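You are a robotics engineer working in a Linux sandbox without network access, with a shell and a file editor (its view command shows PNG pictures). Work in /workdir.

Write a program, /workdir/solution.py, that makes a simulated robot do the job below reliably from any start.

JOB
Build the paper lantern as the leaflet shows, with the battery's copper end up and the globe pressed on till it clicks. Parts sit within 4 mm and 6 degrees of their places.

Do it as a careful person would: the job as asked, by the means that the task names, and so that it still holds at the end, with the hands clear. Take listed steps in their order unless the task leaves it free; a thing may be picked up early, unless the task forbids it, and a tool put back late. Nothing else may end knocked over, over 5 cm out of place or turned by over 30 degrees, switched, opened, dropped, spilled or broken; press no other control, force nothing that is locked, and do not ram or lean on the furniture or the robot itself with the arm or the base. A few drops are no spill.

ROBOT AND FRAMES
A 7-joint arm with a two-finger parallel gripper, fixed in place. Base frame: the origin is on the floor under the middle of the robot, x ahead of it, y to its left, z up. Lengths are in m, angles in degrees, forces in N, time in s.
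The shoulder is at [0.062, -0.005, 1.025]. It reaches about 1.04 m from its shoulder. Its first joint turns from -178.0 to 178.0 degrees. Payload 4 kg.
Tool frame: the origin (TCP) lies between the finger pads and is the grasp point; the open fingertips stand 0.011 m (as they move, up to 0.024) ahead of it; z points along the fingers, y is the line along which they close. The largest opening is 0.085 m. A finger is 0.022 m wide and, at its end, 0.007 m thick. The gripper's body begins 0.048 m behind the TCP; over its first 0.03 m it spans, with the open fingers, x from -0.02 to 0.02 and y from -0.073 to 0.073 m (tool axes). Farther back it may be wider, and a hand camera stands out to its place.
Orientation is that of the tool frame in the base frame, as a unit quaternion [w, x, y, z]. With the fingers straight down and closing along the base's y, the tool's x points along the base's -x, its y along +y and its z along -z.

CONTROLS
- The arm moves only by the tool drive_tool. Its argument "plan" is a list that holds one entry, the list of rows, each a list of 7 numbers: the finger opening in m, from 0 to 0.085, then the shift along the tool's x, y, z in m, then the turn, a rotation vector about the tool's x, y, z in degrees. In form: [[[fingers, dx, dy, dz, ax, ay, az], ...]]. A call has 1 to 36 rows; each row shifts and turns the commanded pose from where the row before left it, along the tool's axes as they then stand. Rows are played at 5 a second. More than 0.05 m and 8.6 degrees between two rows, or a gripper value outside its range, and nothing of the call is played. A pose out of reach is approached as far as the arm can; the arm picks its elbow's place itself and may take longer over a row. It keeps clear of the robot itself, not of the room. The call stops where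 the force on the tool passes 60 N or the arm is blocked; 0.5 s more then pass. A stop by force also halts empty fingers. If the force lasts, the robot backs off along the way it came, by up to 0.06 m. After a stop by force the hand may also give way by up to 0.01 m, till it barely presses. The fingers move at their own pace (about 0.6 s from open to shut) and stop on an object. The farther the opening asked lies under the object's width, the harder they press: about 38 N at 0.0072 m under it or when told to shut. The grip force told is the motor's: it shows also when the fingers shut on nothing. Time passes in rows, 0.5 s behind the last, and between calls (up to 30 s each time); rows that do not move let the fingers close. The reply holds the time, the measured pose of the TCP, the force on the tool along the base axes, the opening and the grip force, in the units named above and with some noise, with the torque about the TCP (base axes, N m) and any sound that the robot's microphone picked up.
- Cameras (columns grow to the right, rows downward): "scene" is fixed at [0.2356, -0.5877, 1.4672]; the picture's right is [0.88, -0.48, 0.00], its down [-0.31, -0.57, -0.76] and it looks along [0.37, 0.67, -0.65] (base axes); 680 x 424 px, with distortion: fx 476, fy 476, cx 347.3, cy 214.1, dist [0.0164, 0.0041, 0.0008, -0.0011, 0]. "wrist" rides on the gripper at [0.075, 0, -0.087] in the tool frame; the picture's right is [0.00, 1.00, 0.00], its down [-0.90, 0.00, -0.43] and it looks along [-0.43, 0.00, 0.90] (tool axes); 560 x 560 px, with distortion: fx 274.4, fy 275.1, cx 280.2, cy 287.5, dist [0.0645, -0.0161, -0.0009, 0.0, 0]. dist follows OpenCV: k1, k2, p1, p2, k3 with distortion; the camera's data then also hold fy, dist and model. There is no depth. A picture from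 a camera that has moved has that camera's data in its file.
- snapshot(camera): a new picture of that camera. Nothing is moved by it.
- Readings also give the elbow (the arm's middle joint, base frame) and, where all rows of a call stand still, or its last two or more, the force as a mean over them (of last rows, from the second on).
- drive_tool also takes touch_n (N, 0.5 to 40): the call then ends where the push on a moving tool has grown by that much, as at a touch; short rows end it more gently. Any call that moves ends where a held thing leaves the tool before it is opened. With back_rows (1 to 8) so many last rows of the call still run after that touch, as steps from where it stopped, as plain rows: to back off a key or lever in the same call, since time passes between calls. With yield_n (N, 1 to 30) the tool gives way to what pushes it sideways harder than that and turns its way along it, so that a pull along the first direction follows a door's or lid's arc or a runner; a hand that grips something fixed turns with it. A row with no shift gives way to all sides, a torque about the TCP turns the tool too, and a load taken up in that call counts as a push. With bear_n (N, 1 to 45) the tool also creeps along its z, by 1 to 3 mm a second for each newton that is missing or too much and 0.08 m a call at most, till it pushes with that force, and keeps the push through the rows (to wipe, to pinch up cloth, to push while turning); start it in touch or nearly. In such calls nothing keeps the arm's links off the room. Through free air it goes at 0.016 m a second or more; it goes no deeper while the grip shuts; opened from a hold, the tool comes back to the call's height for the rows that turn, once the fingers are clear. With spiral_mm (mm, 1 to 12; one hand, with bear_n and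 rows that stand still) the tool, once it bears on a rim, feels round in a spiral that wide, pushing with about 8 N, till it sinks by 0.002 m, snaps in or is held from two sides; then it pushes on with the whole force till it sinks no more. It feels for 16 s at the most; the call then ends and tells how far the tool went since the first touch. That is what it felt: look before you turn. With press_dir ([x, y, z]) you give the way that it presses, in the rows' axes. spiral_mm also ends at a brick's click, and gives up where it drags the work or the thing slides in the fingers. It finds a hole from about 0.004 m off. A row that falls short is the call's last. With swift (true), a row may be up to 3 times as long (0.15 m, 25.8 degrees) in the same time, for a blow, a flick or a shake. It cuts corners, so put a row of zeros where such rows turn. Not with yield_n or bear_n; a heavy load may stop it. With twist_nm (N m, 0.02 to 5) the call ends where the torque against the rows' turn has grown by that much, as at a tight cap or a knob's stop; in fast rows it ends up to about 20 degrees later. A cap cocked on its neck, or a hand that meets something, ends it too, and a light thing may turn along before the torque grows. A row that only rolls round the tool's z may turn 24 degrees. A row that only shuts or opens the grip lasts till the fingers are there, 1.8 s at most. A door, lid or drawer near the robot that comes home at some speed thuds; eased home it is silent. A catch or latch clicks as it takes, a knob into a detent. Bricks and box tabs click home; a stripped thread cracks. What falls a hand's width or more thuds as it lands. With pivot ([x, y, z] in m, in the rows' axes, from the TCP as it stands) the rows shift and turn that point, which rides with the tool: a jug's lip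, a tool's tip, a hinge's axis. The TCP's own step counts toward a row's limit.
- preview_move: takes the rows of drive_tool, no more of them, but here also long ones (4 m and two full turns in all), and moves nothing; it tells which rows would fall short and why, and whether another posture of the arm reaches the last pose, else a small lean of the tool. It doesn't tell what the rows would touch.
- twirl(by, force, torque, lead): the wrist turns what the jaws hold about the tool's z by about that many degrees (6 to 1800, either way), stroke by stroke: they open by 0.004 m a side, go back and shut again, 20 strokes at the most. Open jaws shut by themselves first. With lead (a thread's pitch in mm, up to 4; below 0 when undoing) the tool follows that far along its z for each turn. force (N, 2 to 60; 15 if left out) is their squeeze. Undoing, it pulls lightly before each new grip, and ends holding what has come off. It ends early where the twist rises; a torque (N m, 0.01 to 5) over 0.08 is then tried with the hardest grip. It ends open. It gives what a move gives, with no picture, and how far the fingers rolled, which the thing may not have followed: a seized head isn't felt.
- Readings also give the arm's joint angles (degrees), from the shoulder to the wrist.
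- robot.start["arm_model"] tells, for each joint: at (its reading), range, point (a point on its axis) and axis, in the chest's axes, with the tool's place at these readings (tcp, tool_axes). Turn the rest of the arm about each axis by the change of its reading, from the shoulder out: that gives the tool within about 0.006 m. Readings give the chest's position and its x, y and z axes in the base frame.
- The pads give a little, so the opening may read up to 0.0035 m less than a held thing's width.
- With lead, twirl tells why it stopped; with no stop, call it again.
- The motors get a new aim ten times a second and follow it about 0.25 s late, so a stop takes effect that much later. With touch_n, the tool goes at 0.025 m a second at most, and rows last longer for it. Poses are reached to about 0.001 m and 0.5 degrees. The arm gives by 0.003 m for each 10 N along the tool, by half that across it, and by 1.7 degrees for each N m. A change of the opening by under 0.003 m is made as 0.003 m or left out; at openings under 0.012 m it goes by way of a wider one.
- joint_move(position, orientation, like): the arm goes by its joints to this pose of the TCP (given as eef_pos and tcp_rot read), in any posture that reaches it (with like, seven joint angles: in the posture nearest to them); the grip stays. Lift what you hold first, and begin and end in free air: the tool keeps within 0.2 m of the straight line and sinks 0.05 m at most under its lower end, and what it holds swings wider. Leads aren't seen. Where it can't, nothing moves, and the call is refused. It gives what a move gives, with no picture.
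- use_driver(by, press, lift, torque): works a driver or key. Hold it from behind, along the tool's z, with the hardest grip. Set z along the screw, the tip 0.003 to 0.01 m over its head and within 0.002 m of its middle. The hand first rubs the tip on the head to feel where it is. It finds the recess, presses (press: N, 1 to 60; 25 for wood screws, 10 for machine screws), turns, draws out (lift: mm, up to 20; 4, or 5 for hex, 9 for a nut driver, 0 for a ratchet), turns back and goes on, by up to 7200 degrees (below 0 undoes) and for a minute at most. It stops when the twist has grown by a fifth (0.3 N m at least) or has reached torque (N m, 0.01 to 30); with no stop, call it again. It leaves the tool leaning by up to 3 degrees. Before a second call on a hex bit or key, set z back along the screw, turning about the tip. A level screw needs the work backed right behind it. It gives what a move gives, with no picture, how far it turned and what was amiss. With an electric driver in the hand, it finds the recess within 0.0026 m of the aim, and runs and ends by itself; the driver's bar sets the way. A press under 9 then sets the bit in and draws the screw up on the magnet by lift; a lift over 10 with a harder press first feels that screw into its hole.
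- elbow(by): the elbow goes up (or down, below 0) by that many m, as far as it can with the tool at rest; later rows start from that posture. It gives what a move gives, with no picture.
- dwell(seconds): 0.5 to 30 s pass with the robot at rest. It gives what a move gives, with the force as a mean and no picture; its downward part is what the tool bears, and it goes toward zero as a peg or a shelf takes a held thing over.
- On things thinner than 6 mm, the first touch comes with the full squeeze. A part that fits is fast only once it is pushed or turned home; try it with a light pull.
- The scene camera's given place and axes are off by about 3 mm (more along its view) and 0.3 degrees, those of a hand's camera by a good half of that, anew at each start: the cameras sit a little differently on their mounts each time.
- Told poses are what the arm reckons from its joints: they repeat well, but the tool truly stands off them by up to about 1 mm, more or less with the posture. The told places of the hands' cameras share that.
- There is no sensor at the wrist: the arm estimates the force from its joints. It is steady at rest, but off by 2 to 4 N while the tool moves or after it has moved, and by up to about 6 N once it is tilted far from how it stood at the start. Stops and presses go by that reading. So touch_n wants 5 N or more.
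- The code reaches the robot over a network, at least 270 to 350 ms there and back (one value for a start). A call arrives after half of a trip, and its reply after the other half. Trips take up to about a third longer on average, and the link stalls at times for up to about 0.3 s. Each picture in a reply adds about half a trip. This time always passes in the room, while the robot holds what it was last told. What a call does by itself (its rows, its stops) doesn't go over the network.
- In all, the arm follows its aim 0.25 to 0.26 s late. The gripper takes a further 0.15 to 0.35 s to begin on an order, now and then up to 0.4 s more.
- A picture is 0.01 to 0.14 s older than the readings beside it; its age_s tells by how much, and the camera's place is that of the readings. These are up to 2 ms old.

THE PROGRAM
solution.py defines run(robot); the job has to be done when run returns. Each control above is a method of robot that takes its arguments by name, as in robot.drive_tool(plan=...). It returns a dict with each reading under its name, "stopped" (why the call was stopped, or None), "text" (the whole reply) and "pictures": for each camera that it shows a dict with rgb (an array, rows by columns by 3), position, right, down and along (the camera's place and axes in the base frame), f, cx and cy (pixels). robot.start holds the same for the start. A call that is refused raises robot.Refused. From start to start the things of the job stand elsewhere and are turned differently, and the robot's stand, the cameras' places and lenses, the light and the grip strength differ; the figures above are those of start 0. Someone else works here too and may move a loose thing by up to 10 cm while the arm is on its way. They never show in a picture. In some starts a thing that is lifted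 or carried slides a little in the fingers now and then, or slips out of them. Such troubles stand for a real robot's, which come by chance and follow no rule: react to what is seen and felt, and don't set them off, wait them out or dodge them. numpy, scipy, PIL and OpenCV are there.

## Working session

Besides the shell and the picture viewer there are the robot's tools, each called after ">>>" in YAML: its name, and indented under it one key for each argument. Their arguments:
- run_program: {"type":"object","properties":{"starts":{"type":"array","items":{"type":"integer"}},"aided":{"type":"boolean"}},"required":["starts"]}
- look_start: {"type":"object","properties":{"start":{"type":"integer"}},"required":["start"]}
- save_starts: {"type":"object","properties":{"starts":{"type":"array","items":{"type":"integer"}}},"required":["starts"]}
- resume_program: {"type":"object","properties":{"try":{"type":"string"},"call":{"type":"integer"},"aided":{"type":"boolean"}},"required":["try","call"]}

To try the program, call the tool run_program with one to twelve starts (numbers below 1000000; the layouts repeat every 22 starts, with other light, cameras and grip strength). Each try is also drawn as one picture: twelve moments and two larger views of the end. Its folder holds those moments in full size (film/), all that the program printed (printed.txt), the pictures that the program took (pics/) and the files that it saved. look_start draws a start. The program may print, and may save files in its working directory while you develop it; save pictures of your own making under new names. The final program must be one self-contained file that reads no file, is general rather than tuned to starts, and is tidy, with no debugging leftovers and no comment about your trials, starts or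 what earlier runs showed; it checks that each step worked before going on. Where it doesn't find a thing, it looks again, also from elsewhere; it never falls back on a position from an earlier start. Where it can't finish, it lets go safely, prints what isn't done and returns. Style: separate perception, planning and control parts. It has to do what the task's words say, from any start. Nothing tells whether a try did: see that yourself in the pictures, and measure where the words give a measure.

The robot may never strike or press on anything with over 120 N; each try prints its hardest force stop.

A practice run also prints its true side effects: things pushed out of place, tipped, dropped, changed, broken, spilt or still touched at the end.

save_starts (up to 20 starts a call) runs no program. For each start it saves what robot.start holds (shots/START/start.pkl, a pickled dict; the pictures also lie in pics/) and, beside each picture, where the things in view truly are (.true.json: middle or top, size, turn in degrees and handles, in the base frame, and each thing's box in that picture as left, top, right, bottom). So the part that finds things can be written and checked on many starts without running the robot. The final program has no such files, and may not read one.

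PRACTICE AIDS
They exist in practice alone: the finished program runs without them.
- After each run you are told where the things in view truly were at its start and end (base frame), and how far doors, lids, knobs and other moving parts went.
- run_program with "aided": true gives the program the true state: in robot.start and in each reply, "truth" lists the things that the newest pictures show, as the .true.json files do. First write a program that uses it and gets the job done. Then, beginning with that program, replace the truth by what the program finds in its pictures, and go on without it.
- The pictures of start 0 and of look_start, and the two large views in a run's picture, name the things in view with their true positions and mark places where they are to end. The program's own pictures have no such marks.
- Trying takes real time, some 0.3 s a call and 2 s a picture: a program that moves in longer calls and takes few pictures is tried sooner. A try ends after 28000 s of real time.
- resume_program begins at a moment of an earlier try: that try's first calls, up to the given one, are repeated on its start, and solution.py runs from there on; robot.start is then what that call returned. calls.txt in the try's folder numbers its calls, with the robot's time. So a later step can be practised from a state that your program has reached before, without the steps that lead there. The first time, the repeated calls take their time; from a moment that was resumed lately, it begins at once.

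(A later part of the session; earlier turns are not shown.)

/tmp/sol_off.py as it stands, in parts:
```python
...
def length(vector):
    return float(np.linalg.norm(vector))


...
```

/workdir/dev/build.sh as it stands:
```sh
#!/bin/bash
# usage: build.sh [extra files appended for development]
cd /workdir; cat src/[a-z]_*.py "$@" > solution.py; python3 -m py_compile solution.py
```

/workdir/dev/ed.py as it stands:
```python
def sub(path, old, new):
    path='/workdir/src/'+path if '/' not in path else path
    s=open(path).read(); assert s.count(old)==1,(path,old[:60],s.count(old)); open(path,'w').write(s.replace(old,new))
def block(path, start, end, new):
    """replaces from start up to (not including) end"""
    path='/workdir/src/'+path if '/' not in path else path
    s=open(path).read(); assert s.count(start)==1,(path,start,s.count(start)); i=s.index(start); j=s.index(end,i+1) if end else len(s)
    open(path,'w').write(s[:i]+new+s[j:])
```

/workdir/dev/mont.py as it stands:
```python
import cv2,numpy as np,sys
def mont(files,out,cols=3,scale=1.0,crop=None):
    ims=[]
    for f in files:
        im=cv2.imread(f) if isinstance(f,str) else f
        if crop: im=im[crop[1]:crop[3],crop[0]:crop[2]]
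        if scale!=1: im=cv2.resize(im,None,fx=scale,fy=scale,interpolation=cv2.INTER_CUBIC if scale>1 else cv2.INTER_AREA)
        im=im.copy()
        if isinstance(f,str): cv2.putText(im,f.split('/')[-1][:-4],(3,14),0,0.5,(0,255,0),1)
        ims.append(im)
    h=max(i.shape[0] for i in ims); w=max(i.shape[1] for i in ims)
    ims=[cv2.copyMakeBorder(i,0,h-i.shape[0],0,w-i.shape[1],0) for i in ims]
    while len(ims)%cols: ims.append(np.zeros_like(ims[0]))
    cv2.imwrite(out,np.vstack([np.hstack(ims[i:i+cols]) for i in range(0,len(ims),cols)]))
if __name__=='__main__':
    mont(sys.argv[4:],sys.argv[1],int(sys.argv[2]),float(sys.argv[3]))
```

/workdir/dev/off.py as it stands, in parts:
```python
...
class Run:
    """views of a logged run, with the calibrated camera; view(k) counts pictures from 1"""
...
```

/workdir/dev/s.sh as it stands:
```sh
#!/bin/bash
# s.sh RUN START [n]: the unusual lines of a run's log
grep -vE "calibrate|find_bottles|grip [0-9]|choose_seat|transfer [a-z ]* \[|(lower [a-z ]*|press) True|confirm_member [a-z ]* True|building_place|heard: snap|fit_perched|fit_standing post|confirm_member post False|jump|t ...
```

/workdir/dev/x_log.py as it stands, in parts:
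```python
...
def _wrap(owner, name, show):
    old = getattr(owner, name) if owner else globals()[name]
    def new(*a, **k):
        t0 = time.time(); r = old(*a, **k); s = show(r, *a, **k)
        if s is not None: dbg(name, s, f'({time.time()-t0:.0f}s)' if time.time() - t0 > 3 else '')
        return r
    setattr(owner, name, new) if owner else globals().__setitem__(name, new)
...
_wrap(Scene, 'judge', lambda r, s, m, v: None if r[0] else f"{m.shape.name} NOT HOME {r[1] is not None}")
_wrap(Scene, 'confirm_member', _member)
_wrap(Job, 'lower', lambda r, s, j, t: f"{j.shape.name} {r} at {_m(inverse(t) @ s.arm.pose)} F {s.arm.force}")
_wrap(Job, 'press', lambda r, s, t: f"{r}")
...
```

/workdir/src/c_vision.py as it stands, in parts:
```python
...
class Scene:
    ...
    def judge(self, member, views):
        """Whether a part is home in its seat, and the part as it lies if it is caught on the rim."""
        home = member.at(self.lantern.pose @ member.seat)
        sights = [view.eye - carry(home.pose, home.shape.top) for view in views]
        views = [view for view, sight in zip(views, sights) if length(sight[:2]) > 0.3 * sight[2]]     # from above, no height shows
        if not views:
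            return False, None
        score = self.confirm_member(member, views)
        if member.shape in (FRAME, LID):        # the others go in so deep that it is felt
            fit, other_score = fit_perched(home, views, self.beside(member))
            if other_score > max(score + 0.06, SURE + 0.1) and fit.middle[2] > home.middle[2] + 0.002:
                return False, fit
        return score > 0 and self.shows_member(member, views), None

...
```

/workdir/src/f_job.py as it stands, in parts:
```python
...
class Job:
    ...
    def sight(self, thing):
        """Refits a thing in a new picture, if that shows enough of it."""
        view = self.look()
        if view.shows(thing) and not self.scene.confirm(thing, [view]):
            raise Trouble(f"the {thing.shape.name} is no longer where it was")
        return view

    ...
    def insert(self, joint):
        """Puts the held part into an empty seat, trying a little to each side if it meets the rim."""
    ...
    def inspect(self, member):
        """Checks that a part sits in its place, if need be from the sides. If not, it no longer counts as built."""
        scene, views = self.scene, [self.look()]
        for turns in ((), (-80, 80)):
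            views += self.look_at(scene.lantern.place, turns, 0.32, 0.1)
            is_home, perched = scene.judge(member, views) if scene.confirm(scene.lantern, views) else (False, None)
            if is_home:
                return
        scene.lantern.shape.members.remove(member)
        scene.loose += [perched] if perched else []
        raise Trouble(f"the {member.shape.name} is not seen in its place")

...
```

```bash
cd /workdir && grep -E "battery|TROUBLE|resumed|NOT HOME" runs/027_start52/dbg.txt | cut -c1-150
```

```text
[24 t211 p10] confirm_member battery True 0.51 -0.1 0.1 -0.1 -0.0 -0.0 -0.0 
[24 t211 p10] judge battery NOT HOME False 
[24 t211 p10] resumed with ['holder']
[24 t211 p10] search battery 0.48 [0.517, 0.265, 0.752] lean 90 (7s)
[28 t254 p12] transfer battery NONE (8s)
[28 t254 p12] transfer battery [0.527, 0.266, 0.775] head 0 tilt 10 (7s)
[47 t310 p18] fit_resting battery 0.70 moved 0.0 7.0 -0.3 1.8 -0.0 -0.0 
[51 t322 p20] transfer battery [0.576, 0.013, 0.768] head 119 tilt 35 (16s)
[64 t366 p25] fit_held battery 0.48 by 0.0 0.0 0.0 -0.0 -0.1 -0.1 
[77 t398 p28] transfer battery [0.58, -0.019, 0.8] head 105 tilt 0 
[97 t439 p34] lower battery True at 0.2 0.1 0.2 0.1 0.1 0.0 F [-2.8  0.6  5.8] (9s)
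[101 t444 p35] confirm_member battery True 0.62 0.1 -0.0 -0.0 0.0 0.0 0.0 
[361 t1020 p101] judge panel NOT HOME False 
[365 t1034 p103] judge panel NOT HOME False 
[365 t1034 p103] TROUBLE the panel is not seen in its place
[441 t1192 p132] end 925 {'base': 0.56, 'post': 0.09, 'battery': 0.55, 'heldbattery': 0.48, 'globe': 0.36, 'heldglobe': 0.54, 'heldpost': 0.66, 'panel
```

```bash
cd /workdir && sed -n '/lower panel/,$p' runs/027_start52/dbg.txt | grep -E "panel|TROUBLE" | grep -vE "transfer|fit_standing" | cut -c1-150; cat > dev/t38.py <<'E'
exec(open('/workdir/dev/off.py').read())
R=Run('027_start52')
ims=[cv2.imread(R.dir+'/ov_101_memberpanel.jpg'),cv2.imread(R.dir+'/ov_103_memberpanel.jpg')]
cv2.imwrite('/tmp/a.png',np.hstack(ims))
E
python3 dev/t38.py; nproc; uptime
```

```text
[298 t880 p88] lower panel True at 0.8 0.8 0.4 -0.2 0.0 0.0 F [-3.5 -1.3  5.4] (15s)
[302 t885 p89] confirm_member panel True 0.82 0.0 0.2 -0.0 -0.1 0.0 -0.1 
[318 t925 p92] lower panel True at -0.1 -0.8 0.4 -0.0 -0.1 0.1 F [-2.2  0.8  4.3] (12s)
[322 t930 p93] confirm_member panel True 0.81 0.0 -0.1 -0.0 0.1 0.0 -0.1 
[338 t970 p96] lower panel True at 0.7 0.3 0.7 0.4 -0.1 -0.0 F [-4.   0.   3.8] (18s)
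[342 t976 p97] confirm_member panel True 0.79 0.0 -0.2 -0.0 0.2 -0.0 -0.0 
[357 t1014 p100] lower panel True at -0.8 0.2 -0.9 -0.4 0.0 0.1 F [-3.  -0.1  1.4] (20s)
[361 t1020 p101] judge panel NOT HOME False 
[365 t1034 p103] confirm_member panel True 0.51 -0.0 0.1 -0.0 -0.1 0.0 0.0 
[365 t1034 p103] judge panel NOT HOME False 
[365 t1034 p103] TROUBLE the panel is not seen in its place
[390 t1088 p115] confirm_member panel True 0.78 0.0 0.3 -0.1 -0.1 0.0 0.0 
[391 t1088 p116] confirm_member panel True 0.81 -0.0 0.3 0.0 -0.1 -0.0 -0.1 
[441 t1192 p132] end 925 {'base': 0.56, 'post': 0.09, 'battery': 0.55, 'heldbattery': 0.48, 'globe': 0.36, 'heldglobe': 0.54, 'heldpost': 0.66, 'panel
2
 12:47:02 up  6:42,  0 users,  load average: 0.24, 0.16, 0.27[ WARN:0@3.898] global loadsave.cpp:275 findDecoder imread_('/workdir/runs/027_start52/ov_101_memberpanel.jpg'): can't open/read file: check file path/integrity
Traceback (most recent call last):
  File "/workdir/dev/t38.py", line 4, in <module>
    cv2.imwrite('/tmp/a.png',np.hstack(ims))
                             ~~~~~~~~~^^^^^
ValueError: all the input arrays must have same number of dimensions, but the array at index 0 has 1 dimension(s) and the array at index 1 has 3 dimension(s)
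```

View /tmp/a.png

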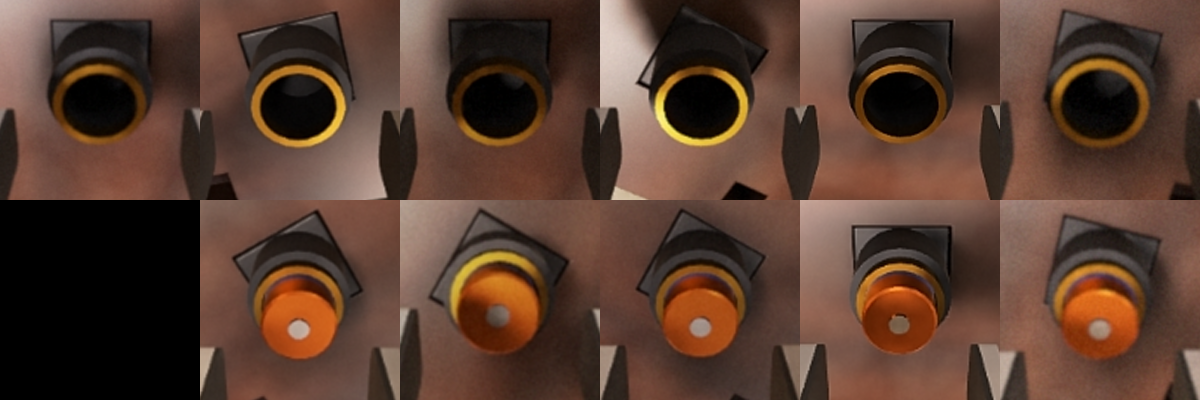

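```bash
cd /workdir && cat > /tmp/e1.py <<'E'
import sys; sys.path.insert(0,'/workdir/dev')
from ed import *
sub('c_vision.py','''        views = [view for view, sight in zip(views, sights) if length(sight[:2]) > 0.3 * sight[2]]     # from above, no height shows
''','''        views = [view for view, sight in zip(views, sights) if length(sight[:2]) > 0.8 * sight @ sight]    # those that show height
''')
sub('f_job.py','for turns in ((), (-80, 80)):','for turns in ((), (-80, 80), (0, 135)):')
sub('/workdir/dev/x_log.py',"_wrap(Scene, 'confirm_member', _member)","_wrap(Scene, 'confirm_member', _member)\n_wrap(Scene, 'shows_member', lambda r, s, m, v: None if r else f'{m.shape.name} NOT SHOWN {len(v)}')")
E
python3 /tmp/e1.py && dev/build.sh dev/x_log.py
```

```text
(no output)
```

>>> run_program:
  starts: [51,63,64,65,66,67]
  aided: true

```text
start 51: the program ran to its end; ended at 856 s after 377 calls; force stops 0; side effects: none; picture: runs/028_start51/film.png
truly, at the start (base frame, m): lantern base middle [0.734, -0.009, 0.753], turned -74.0 degrees; lamp holder middle [0.552, 0.075, 0.765], turned -14.0 degrees; battery middle [0.517, -0.012, 0.765], turned -145.0 degrees; grooved post middle [0.595, 0.322, 0.821], turned 78.0 degrees; paper panel middle [0.743, 0.269, 0.811], turned 10.0 degrees; grooved post middle [0.586, 0.279, 0.821], turned 168.0 degrees; paper panel middle [0.75, 0.232, 0.811], turned 10.0 degrees; grooved post middle [0.576, 0.236, 0.821], turned 78.0 degrees; paper panel middle [0.759, 0.182, 0.811], turned 10.0 degrees; grooved post middle [0.567, 0.193, 0.821], turned 168.0 degrees; paper panel middle [0.766, 0.139, 0.811], turned 10.0 degrees; top frame middle [0.752, -0.214, 0.75], turned -89.0 degrees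; lantern lid middle [0.559, -0.186, 0.755], turned -10.0 degrees; lamp globe middle [0.594, -0.054, 0.763], turned 22.0 degrees; post stand middle [0.581, 0.258, 0.754], turned -102.0 degrees; panel stand middle [0.754, 0.207, 0.753], turned -80.0 degrees
truly, at the end (base frame, m): lantern base middle [0.627, -0.009, 0.753], turned -74.0 degrees; grooved post middle [0.559, 0.03, 0.823], turned -74.0 degrees; paper panel middle [0.575, -0.023, 0.831], turned -74.0 degrees; grooved post middle [0.589, -0.077, 0.823], turned 15.0 degrees; grooved post middle [0.695, -0.047, 0.823], turned 106.0 degrees; paper panel middle [0.642, -0.062, 0.831], turned 16.0 degrees; top frame middle [0.628, -0.008, 0.899], turned 106.0 degrees; lantern lid middle [0.628, -0.009, 0.917], turned 15.0 degrees; panel stand middle [0.754, 0.207, 0.753], turned -80.0 degrees; post stand middle [0.581, 0.258, 0.754], turned -102.0 degrees; lantern leaflet middle [0.979, -0.003, 0.873], turned -80.0 degrees
The lantern is built.

start 63: the program ran to its end; ended at 845 s after 376 calls; force stops 0; side effects: none; picture: runs/028_start63/film.png
truly, at the start (base frame, m): lantern base middle [0.662, 0.082, 0.753], turned -88.0 degrees; lamp holder middle [0.477, 0.06, 0.765], turned 120.0 degrees; battery middle [0.539, -0.058, 0.765], turned -53.0 degrees; grooved post middle [0.471, 0.367, 0.821], turned 84.0 degrees; paper panel middle [0.619, 0.368, 0.811], turned -6.0 degrees; grooved post middle [0.467, 0.323, 0.821], turned 174.0 degrees; paper panel middle [0.615, 0.33, 0.811], turned -6.0 degrees; grooved post middle [0.463, 0.279, 0.821], turned 84.0 degrees; paper panel middle [0.611, 0.28, 0.811], turned -6.0 degrees; grooved post middle [0.459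, 0.235, 0.821], turned 174.0 degrees; paper panel middle [0.606, 0.237, 0.811], turned -6.0 degrees; top frame middle [0.674, -0.143, 0.75], turned -82.0 degrees; lantern lid middle [0.493, -0.212, 0.755], turned -20.0 degrees; lamp globe middle [0.464, -0.019, 0.763], turned -2.0 degrees; pink conditioner bottle middle [0.48, -0.345, 0.798], turned -96.0 degrees; blue shampoo bottle middle [0.565, -0.39, 0.798], turned -85.0 degrees
truly, at the end (base frame, m): lantern base middle [0.625, 0.064, 0.753], turned -88.0 degrees; grooved post middle [0.569, 0.117, 0.823], turned -88.0 degrees; paper panel middle [0.624, 0.12, 0.831], turned 2.0 degrees; grooved post middle [0.572, 0.008, 0.823], turned 2.0 degrees; paper panel middle [0.57, 0.062, 0.831], turned 92.0 degrees; grooved post middle [0.679, 0.121, 0.823], turned -178.0 degrees; top frame middle [0.625, 0.063, 0.899], turned -178.0 degrees; lantern lid middle [0.626, 0.063, 0.917], turned -178.0 degrees; lantern leaflet middle [0.9, 0.06, 0.873], turned -96.0 degrees; panel stand middle [0.613, 0.305, 0.753], turned -96.0 degrees; post stand middle [0.465, 0.301, 0.754], turned -96.0 degrees
The lantern is built.

start 64: the program ran to its end; ended at 981 s after 410 calls; force stops 0; side effects: none; picture: runs/028_start64/film.png
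truly, at the start (base frame, m): lantern base middle [0.805, -0.025, 0.753], turned -18.0 degrees; lamp holder middle [0.611, -0.042, 0.765], turned -73.0 degrees; battery middle [0.634, 0.043, 0.765], turned -44.0 degrees; grooved post middle [0.566, 0.284, 0.821], turned 90.0 degrees; paper panel middle [0.683, 0.254, 0.811], turned 7.0 degrees; grooved post middle [0.565, 0.24, 0.821], turned 180.0 degrees; paper panel middle [0.687, 0.216, 0.811], turned 7.0 degrees; grooved post middle [0.565, 0.196, 0.821], turned 90.0 degrees; paper panel middle [0.693, 0.166, 0.811], turned 7.0 degrees; grooved post middle [0.565, 0.152, 0.821], turned 180.0 degrees; paper panel middle [0.698, 0.122, 0.811], turned 7.0 degrees; top frame middle [0.842, -0.277, 0.75], turned -4.0 degrees; lantern lid middle [0.606, -0.253, 0.755], turned 133.0 degrees; lamp globe middle [0.577, -0.125, 0.763], turned -84.0 degrees; pink conditioner bottle middle [0.58, -0.445, 0.798], turned -96.0 degrees; green body soap bottle middle [0.575, -0.54, 0.798], turned -82.0 degrees
truly, at the end (base frame, m): lantern base middle [0.628, -0.024, 0.753], turned -18.0 degrees; grooved post middle [0.594, 0.046, 0.823], turned -108.0 degrees; grooved post middle [0.559, -0.059, 0.823], turned -18.0 degrees; paper panel middle [0.576, -0.007, 0.831], turned -109.0 degrees; paper panel middle [0.647, 0.028, 0.831], turned -19.0 degrees; grooved post middle [0.698, 0.01, 0.823], turned 162.0 degrees; top frame middle [0.629, -0.024, 0.899], turned -18.0 degrees; lantern lid middle [0.629, -0.025, 0.917], turned 72.0 degrees; panel stand middle [0.69, 0.191, 0.753], turned -83.0 degrees; post stand middle [0.565, 0.218, 0.754], turned -91.0 degrees
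The lantern is built.

start 65: the program ran to its end; ended at 855 s after 384 calls; force stops 0; side effects: none; picture: runs/028_start65/film.png
truly, at the start (base frame, m): lantern base middle [0.753, 0.184, 0.753], turned -84.0 degrees; lamp holder middle [0.514, 0.232, 0.765], turned 18.0 degrees; battery middle [0.72, 0.323, 0.765], turned -178.0 degrees; grooved post middle [0.518, 0.461, 0.821], turned 86.0 degrees; paper panel middle [0.628, 0.474, 0.811], turned -1.0 degrees; grooved post middle [0.515, 0.417, 0.821], turned 176.0 degrees; paper panel middle [0.627, 0.437, 0.811], turned -1.0 degrees; grooved post middle [0.511, 0.373, 0.821], turned 86.0 degrees; paper panel middle [0.627, 0.386, 0.811], turned -1.0 degrees; grooved post middle [0.508, 0.33, 0.821], turned 176.0 degrees; paper panel middle [0.626, 0.342, 0.811], turned -1.0 degrees; top frame middle [0.744, -0.022, 0.75], turned -101.0 degrees; lantern lid middle [0.552, -0.1, 0.755], turned 55.0 degrees; lamp globe middle [0.582, 0.132, 0.763], turned -16.0 degrees; post stand middle [0.513, 0.395, 0.754], turned -94.0 degrees
truly, at the end (base frame, m): lantern base middle [0.594, 0.185, 0.753], turned -84.0 degrees; grooved post middle [0.534, 0.234, 0.823], turned -85.0 degrees; grooved post middle [0.655, 0.136, 0.823], turned 96.0 degrees; paper panel middle [0.6, 0.131, 0.831], turned 6.0 degrees; grooved post middle [0.545, 0.125, 0.823], turned 6.0 degrees; paper panel middle [0.54, 0.18, 0.831], turned 95.0 degrees; grooved post middle [0.644, 0.245, 0.823], turned -174.0 degrees; top frame middle [0.595, 0.185, 0.899], turned 6.0 degrees; lantern lid middle [0.595, 0.186, 0.917], turned 96.0 degrees; panel stand middle [0.626, 0.41, 0.753], turned -90.0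 degrees; post stand middle [0.513, 0.396, 0.754], turned -94.0 degrees
The lantern is built.

start 66: the program ran to its end; ended at 844 s after 374 calls; force stops 0; side effects: none; picture: runs/028_start66/film.png
truly, at the start (base frame, m): lantern base middle [0.677, 0.039, 0.753], turned -171.0 degrees; lamp holder middle [0.749, 0.217, 0.765], turned 1.0 degrees; battery middle [0.636, -0.119, 0.765], turned -127.0 degrees; grooved post middle [0.519, 0.292, 0.821], turned 89.0 degrees; paper panel middle [0.644, 0.323, 0.811], turned -8.0 degrees; grooved post middle [0.518, 0.248, 0.821], turned 179.0 degrees; paper panel middle [0.639, 0.286, 0.811], turned -8.0 degrees; grooved post middle [0.517, 0.204, 0.821], turned 89.0 degrees; paper panel middle [0.632, 0.236, 0.811], turned -8.0 degrees; grooved post middle [0.516, 0.16, 0.821], turned 179.0 degrees; paper panel middle [0.626, 0.192, 0.811], turned -8.0 degrees; top frame middle [0.702, -0.24, 0.75], turned -81.0 degrees; lantern lid middle [0.539, -0.174, 0.755], turned 4.0 degrees; lamp globe middle [0.503, 0.052, 0.763], turned -146.0 degrees; post stand middle [0.518, 0.226, 0.754], turned -91.0 degrees; panel stand middle [0.636, 0.261, 0.753], turned -98.0 degrees
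truly, at the end (base frame, m): lantern base middle [0.621, 0.03, 0.753], turned -171.0 degrees; grooved post middle [0.684, -0.016, 0.823], turned 100.0 degrees; paper panel middle [0.567, 0.021, 0.831], turned 100.0 degrees; grooved post middle [0.576, -0.033, 0.823], turned 9.0 degrees; grooved post middle [0.558, 0.076, 0.823], turned -80.0 degrees; paper panel middle [0.63, -0.024, 0.831], turned 9.0 degrees; top frame middle [0.621, 0.029, 0.899], turned -81.0 degrees; lantern lid middle [0.621, 0.03, 0.917], turned 99.0 degrees; panel stand middle [0.636, 0.261, 0.753], turned -98.0 degrees; post stand middle [0.518, 0.226, 0.754], turned -91.0 degrees; lantern leaflet middle [0.96, -0.046, 0.873], turned -86.0 degrees
The lantern is built.

start 67: the program ran to its end; ended at 879 s after 381 calls; force stops 0; side effects: none; picture: runs/028_start67/film.png
truly, at the start (base frame, m): lantern base middle [0.681, 0.0, 0.753], turned -90.0 degrees; lamp holder middle [0.554, -0.195, 0.765], turned -16.0 degrees; battery middle [0.526, 0.021, 0.765], turned -16.0 degrees; grooved post middle [0.457, 0.256, 0.821], turned 98.0 degrees; paper panel middle [0.665, 0.278, 0.811], turned -3.0 degrees; grooved post middle [0.463, 0.213, 0.821], turned -172.0 degrees; paper panel middle [0.663, 0.241, 0.811], turned -3.0 degrees; grooved post middle [0.469, 0.169, 0.821], turned 98.0 degrees; paper panel middle [0.661, 0.19, 0.811], turned -3.0 degrees; grooved post middle [0.475, 0.125, 0.821], turned -172.0 degrees; paper panel middle [0.659, 0.146, 0.811], turned -3.0 degrees; top frame middle [0.712, -0.301, 0.75], turned 7.0 degrees; lantern lid middle [0.479, -0.322, 0.755], turned -173.0 degrees; lamp globe middle [0.49, -0.066, 0.763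], turned -38.0 degrees; post stand middle [0.466, 0.191, 0.754], turned -82.0 degrees; pink conditioner bottle middle [0.48, -0.445, 0.798], turned -96.0 degrees
truly, at the end (base frame, m): lantern base middle [0.624, 0.0, 0.753], turned -90.0 degrees; paper panel middle [0.625, 0.056, 0.831], turned -1.0 degrees; grooved post middle [0.569, -0.054, 0.823], turned 0.0 degrees; paper panel middle [0.57, 0.0, 0.831], turned -90.0 degrees; grooved post middle [0.57, 0.056, 0.823], turned -90.0 degrees; grooved post middle [0.68, 0.055, 0.823], turned 180.0 degrees; top frame middle [0.624, 0.001, 0.899], turned 180.0 degrees; lantern lid middle [0.625, 0.001, 0.917], turned 179.0 degrees; panel stand middle [0.662, 0.215, 0.753], turned -93.0 degrees; post stand middle [0.466, 0.191, 0.754], turned -82.0 degrees; lantern leaflet middle [0.955, -0.081, 0.873], turned -93.0 degrees
The lantern is built.
```

```bash
cd /workdir; for s in 51 63 64 65 66 67; do echo == $s; dev/s.sh 028 $s 12 140; done
```

```text
== 51
[129 t328 p42] fit_held globe 0.76 by 0.7 -0.0 -2.4 0.2 -0.3 0.0 SLID 
[151 t379 p45]    stop: stopped in row 4: the held thing left the tool; the commanded pose is now the measured one z 0.8858 stopped in row 4
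== 63
[22 t59 p10] search stand with panels 0.49 [0.612, 0.305, 0.808] lean 0 (38s)
[126 t305 p42] fit_held globe 0.75 by 0.2 0.6 -1.6 -0.7 -0.3 0.0 SLID 
[149 t356 p45]    stop: stopped in row 5: the held thing left the tool; the commanded pose is now the measured one z 0.8863 stopped in row 5
== 64
[215 t535 p67] lower post False at 0.3 0.8 -16.3 -0.0 -0.1 -0.1 F [-0.1 -0.9  4.1] 
[273 t664 p82] lower post False at 0.0 -0.7 -17.6 -0.7 -0.0 -0.1 F [-1.6  1.1  6.4] (3s)
== 65
[138 t342 p45]    stop: stopped in row 2: it sank and bears again, or is held from two sides; the commanded pose is now the  z 0.8438
[306 t686 p86] fit_held panel 0.92 by -2.7 0.0 13.9 0.0 0.1 -0.1 SLID 
[320 t718 p89] fit_standing panel 0.68 moved -0.0 0.4 0.0 2.2 -0.0 0.1 
== 66
[148 t359 p45]    stop: stopped in row 5: the held thing left the tool; the commanded pose is now the measured one z 0.8859 stopped in row 5
== 67
[33 t109 p14] fit_held holder 0.74 by 0.0 -0.0 6.9 -0.0 -0.1 1.3 SLID 
[130 t332 p43] fit_held globe 0.70 by -0.2 0.0 -0.3 2.7 -0.1 -0.0 SLID 
[320 t743 p89] fit_standing panel 0.80 moved 0.5 1.2 0.1 0.3 -0.0 0.2 
```

View /workdir/runs/028_start64/film.png

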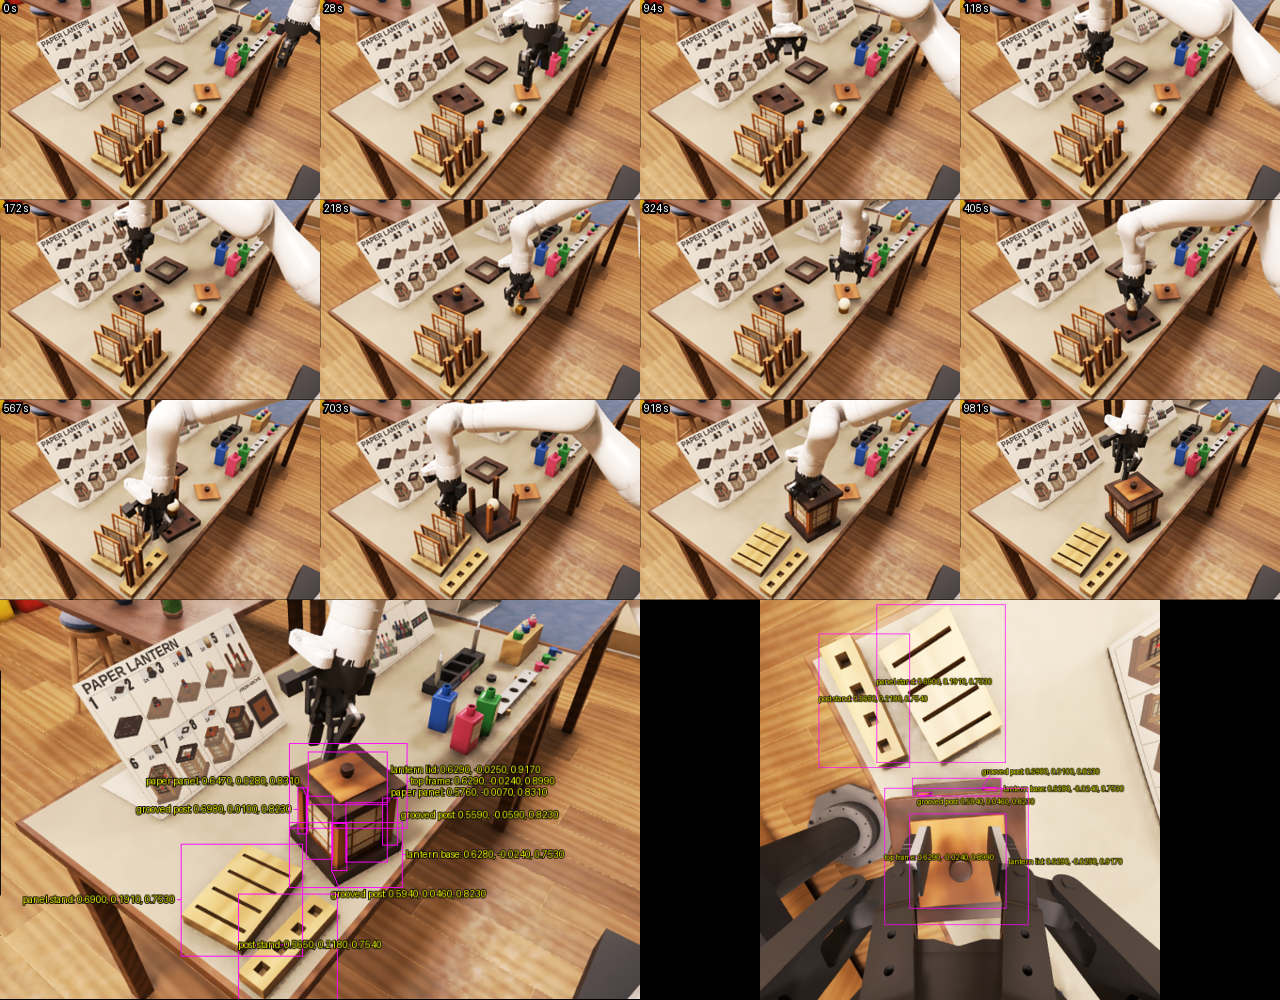

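```bash
cd /workdir && for f in src/*.py; do awk -v f=$(basename $f .py) 'length>120{n++} END{print f, n}' $f; done; python3 -m pyflakes --version; python3 -m black --version; python3 -m ruff --version; python3 -m pycodestyle --version
```

```text
a_head 
b_models 2
c_vision 22
d_plan 8
e_control 1
f_job 11
python3.13: No module named pyflakes
python3.13: No module named black
python3.13: No module named ruff
python3.13: No module named pycodestyle
```

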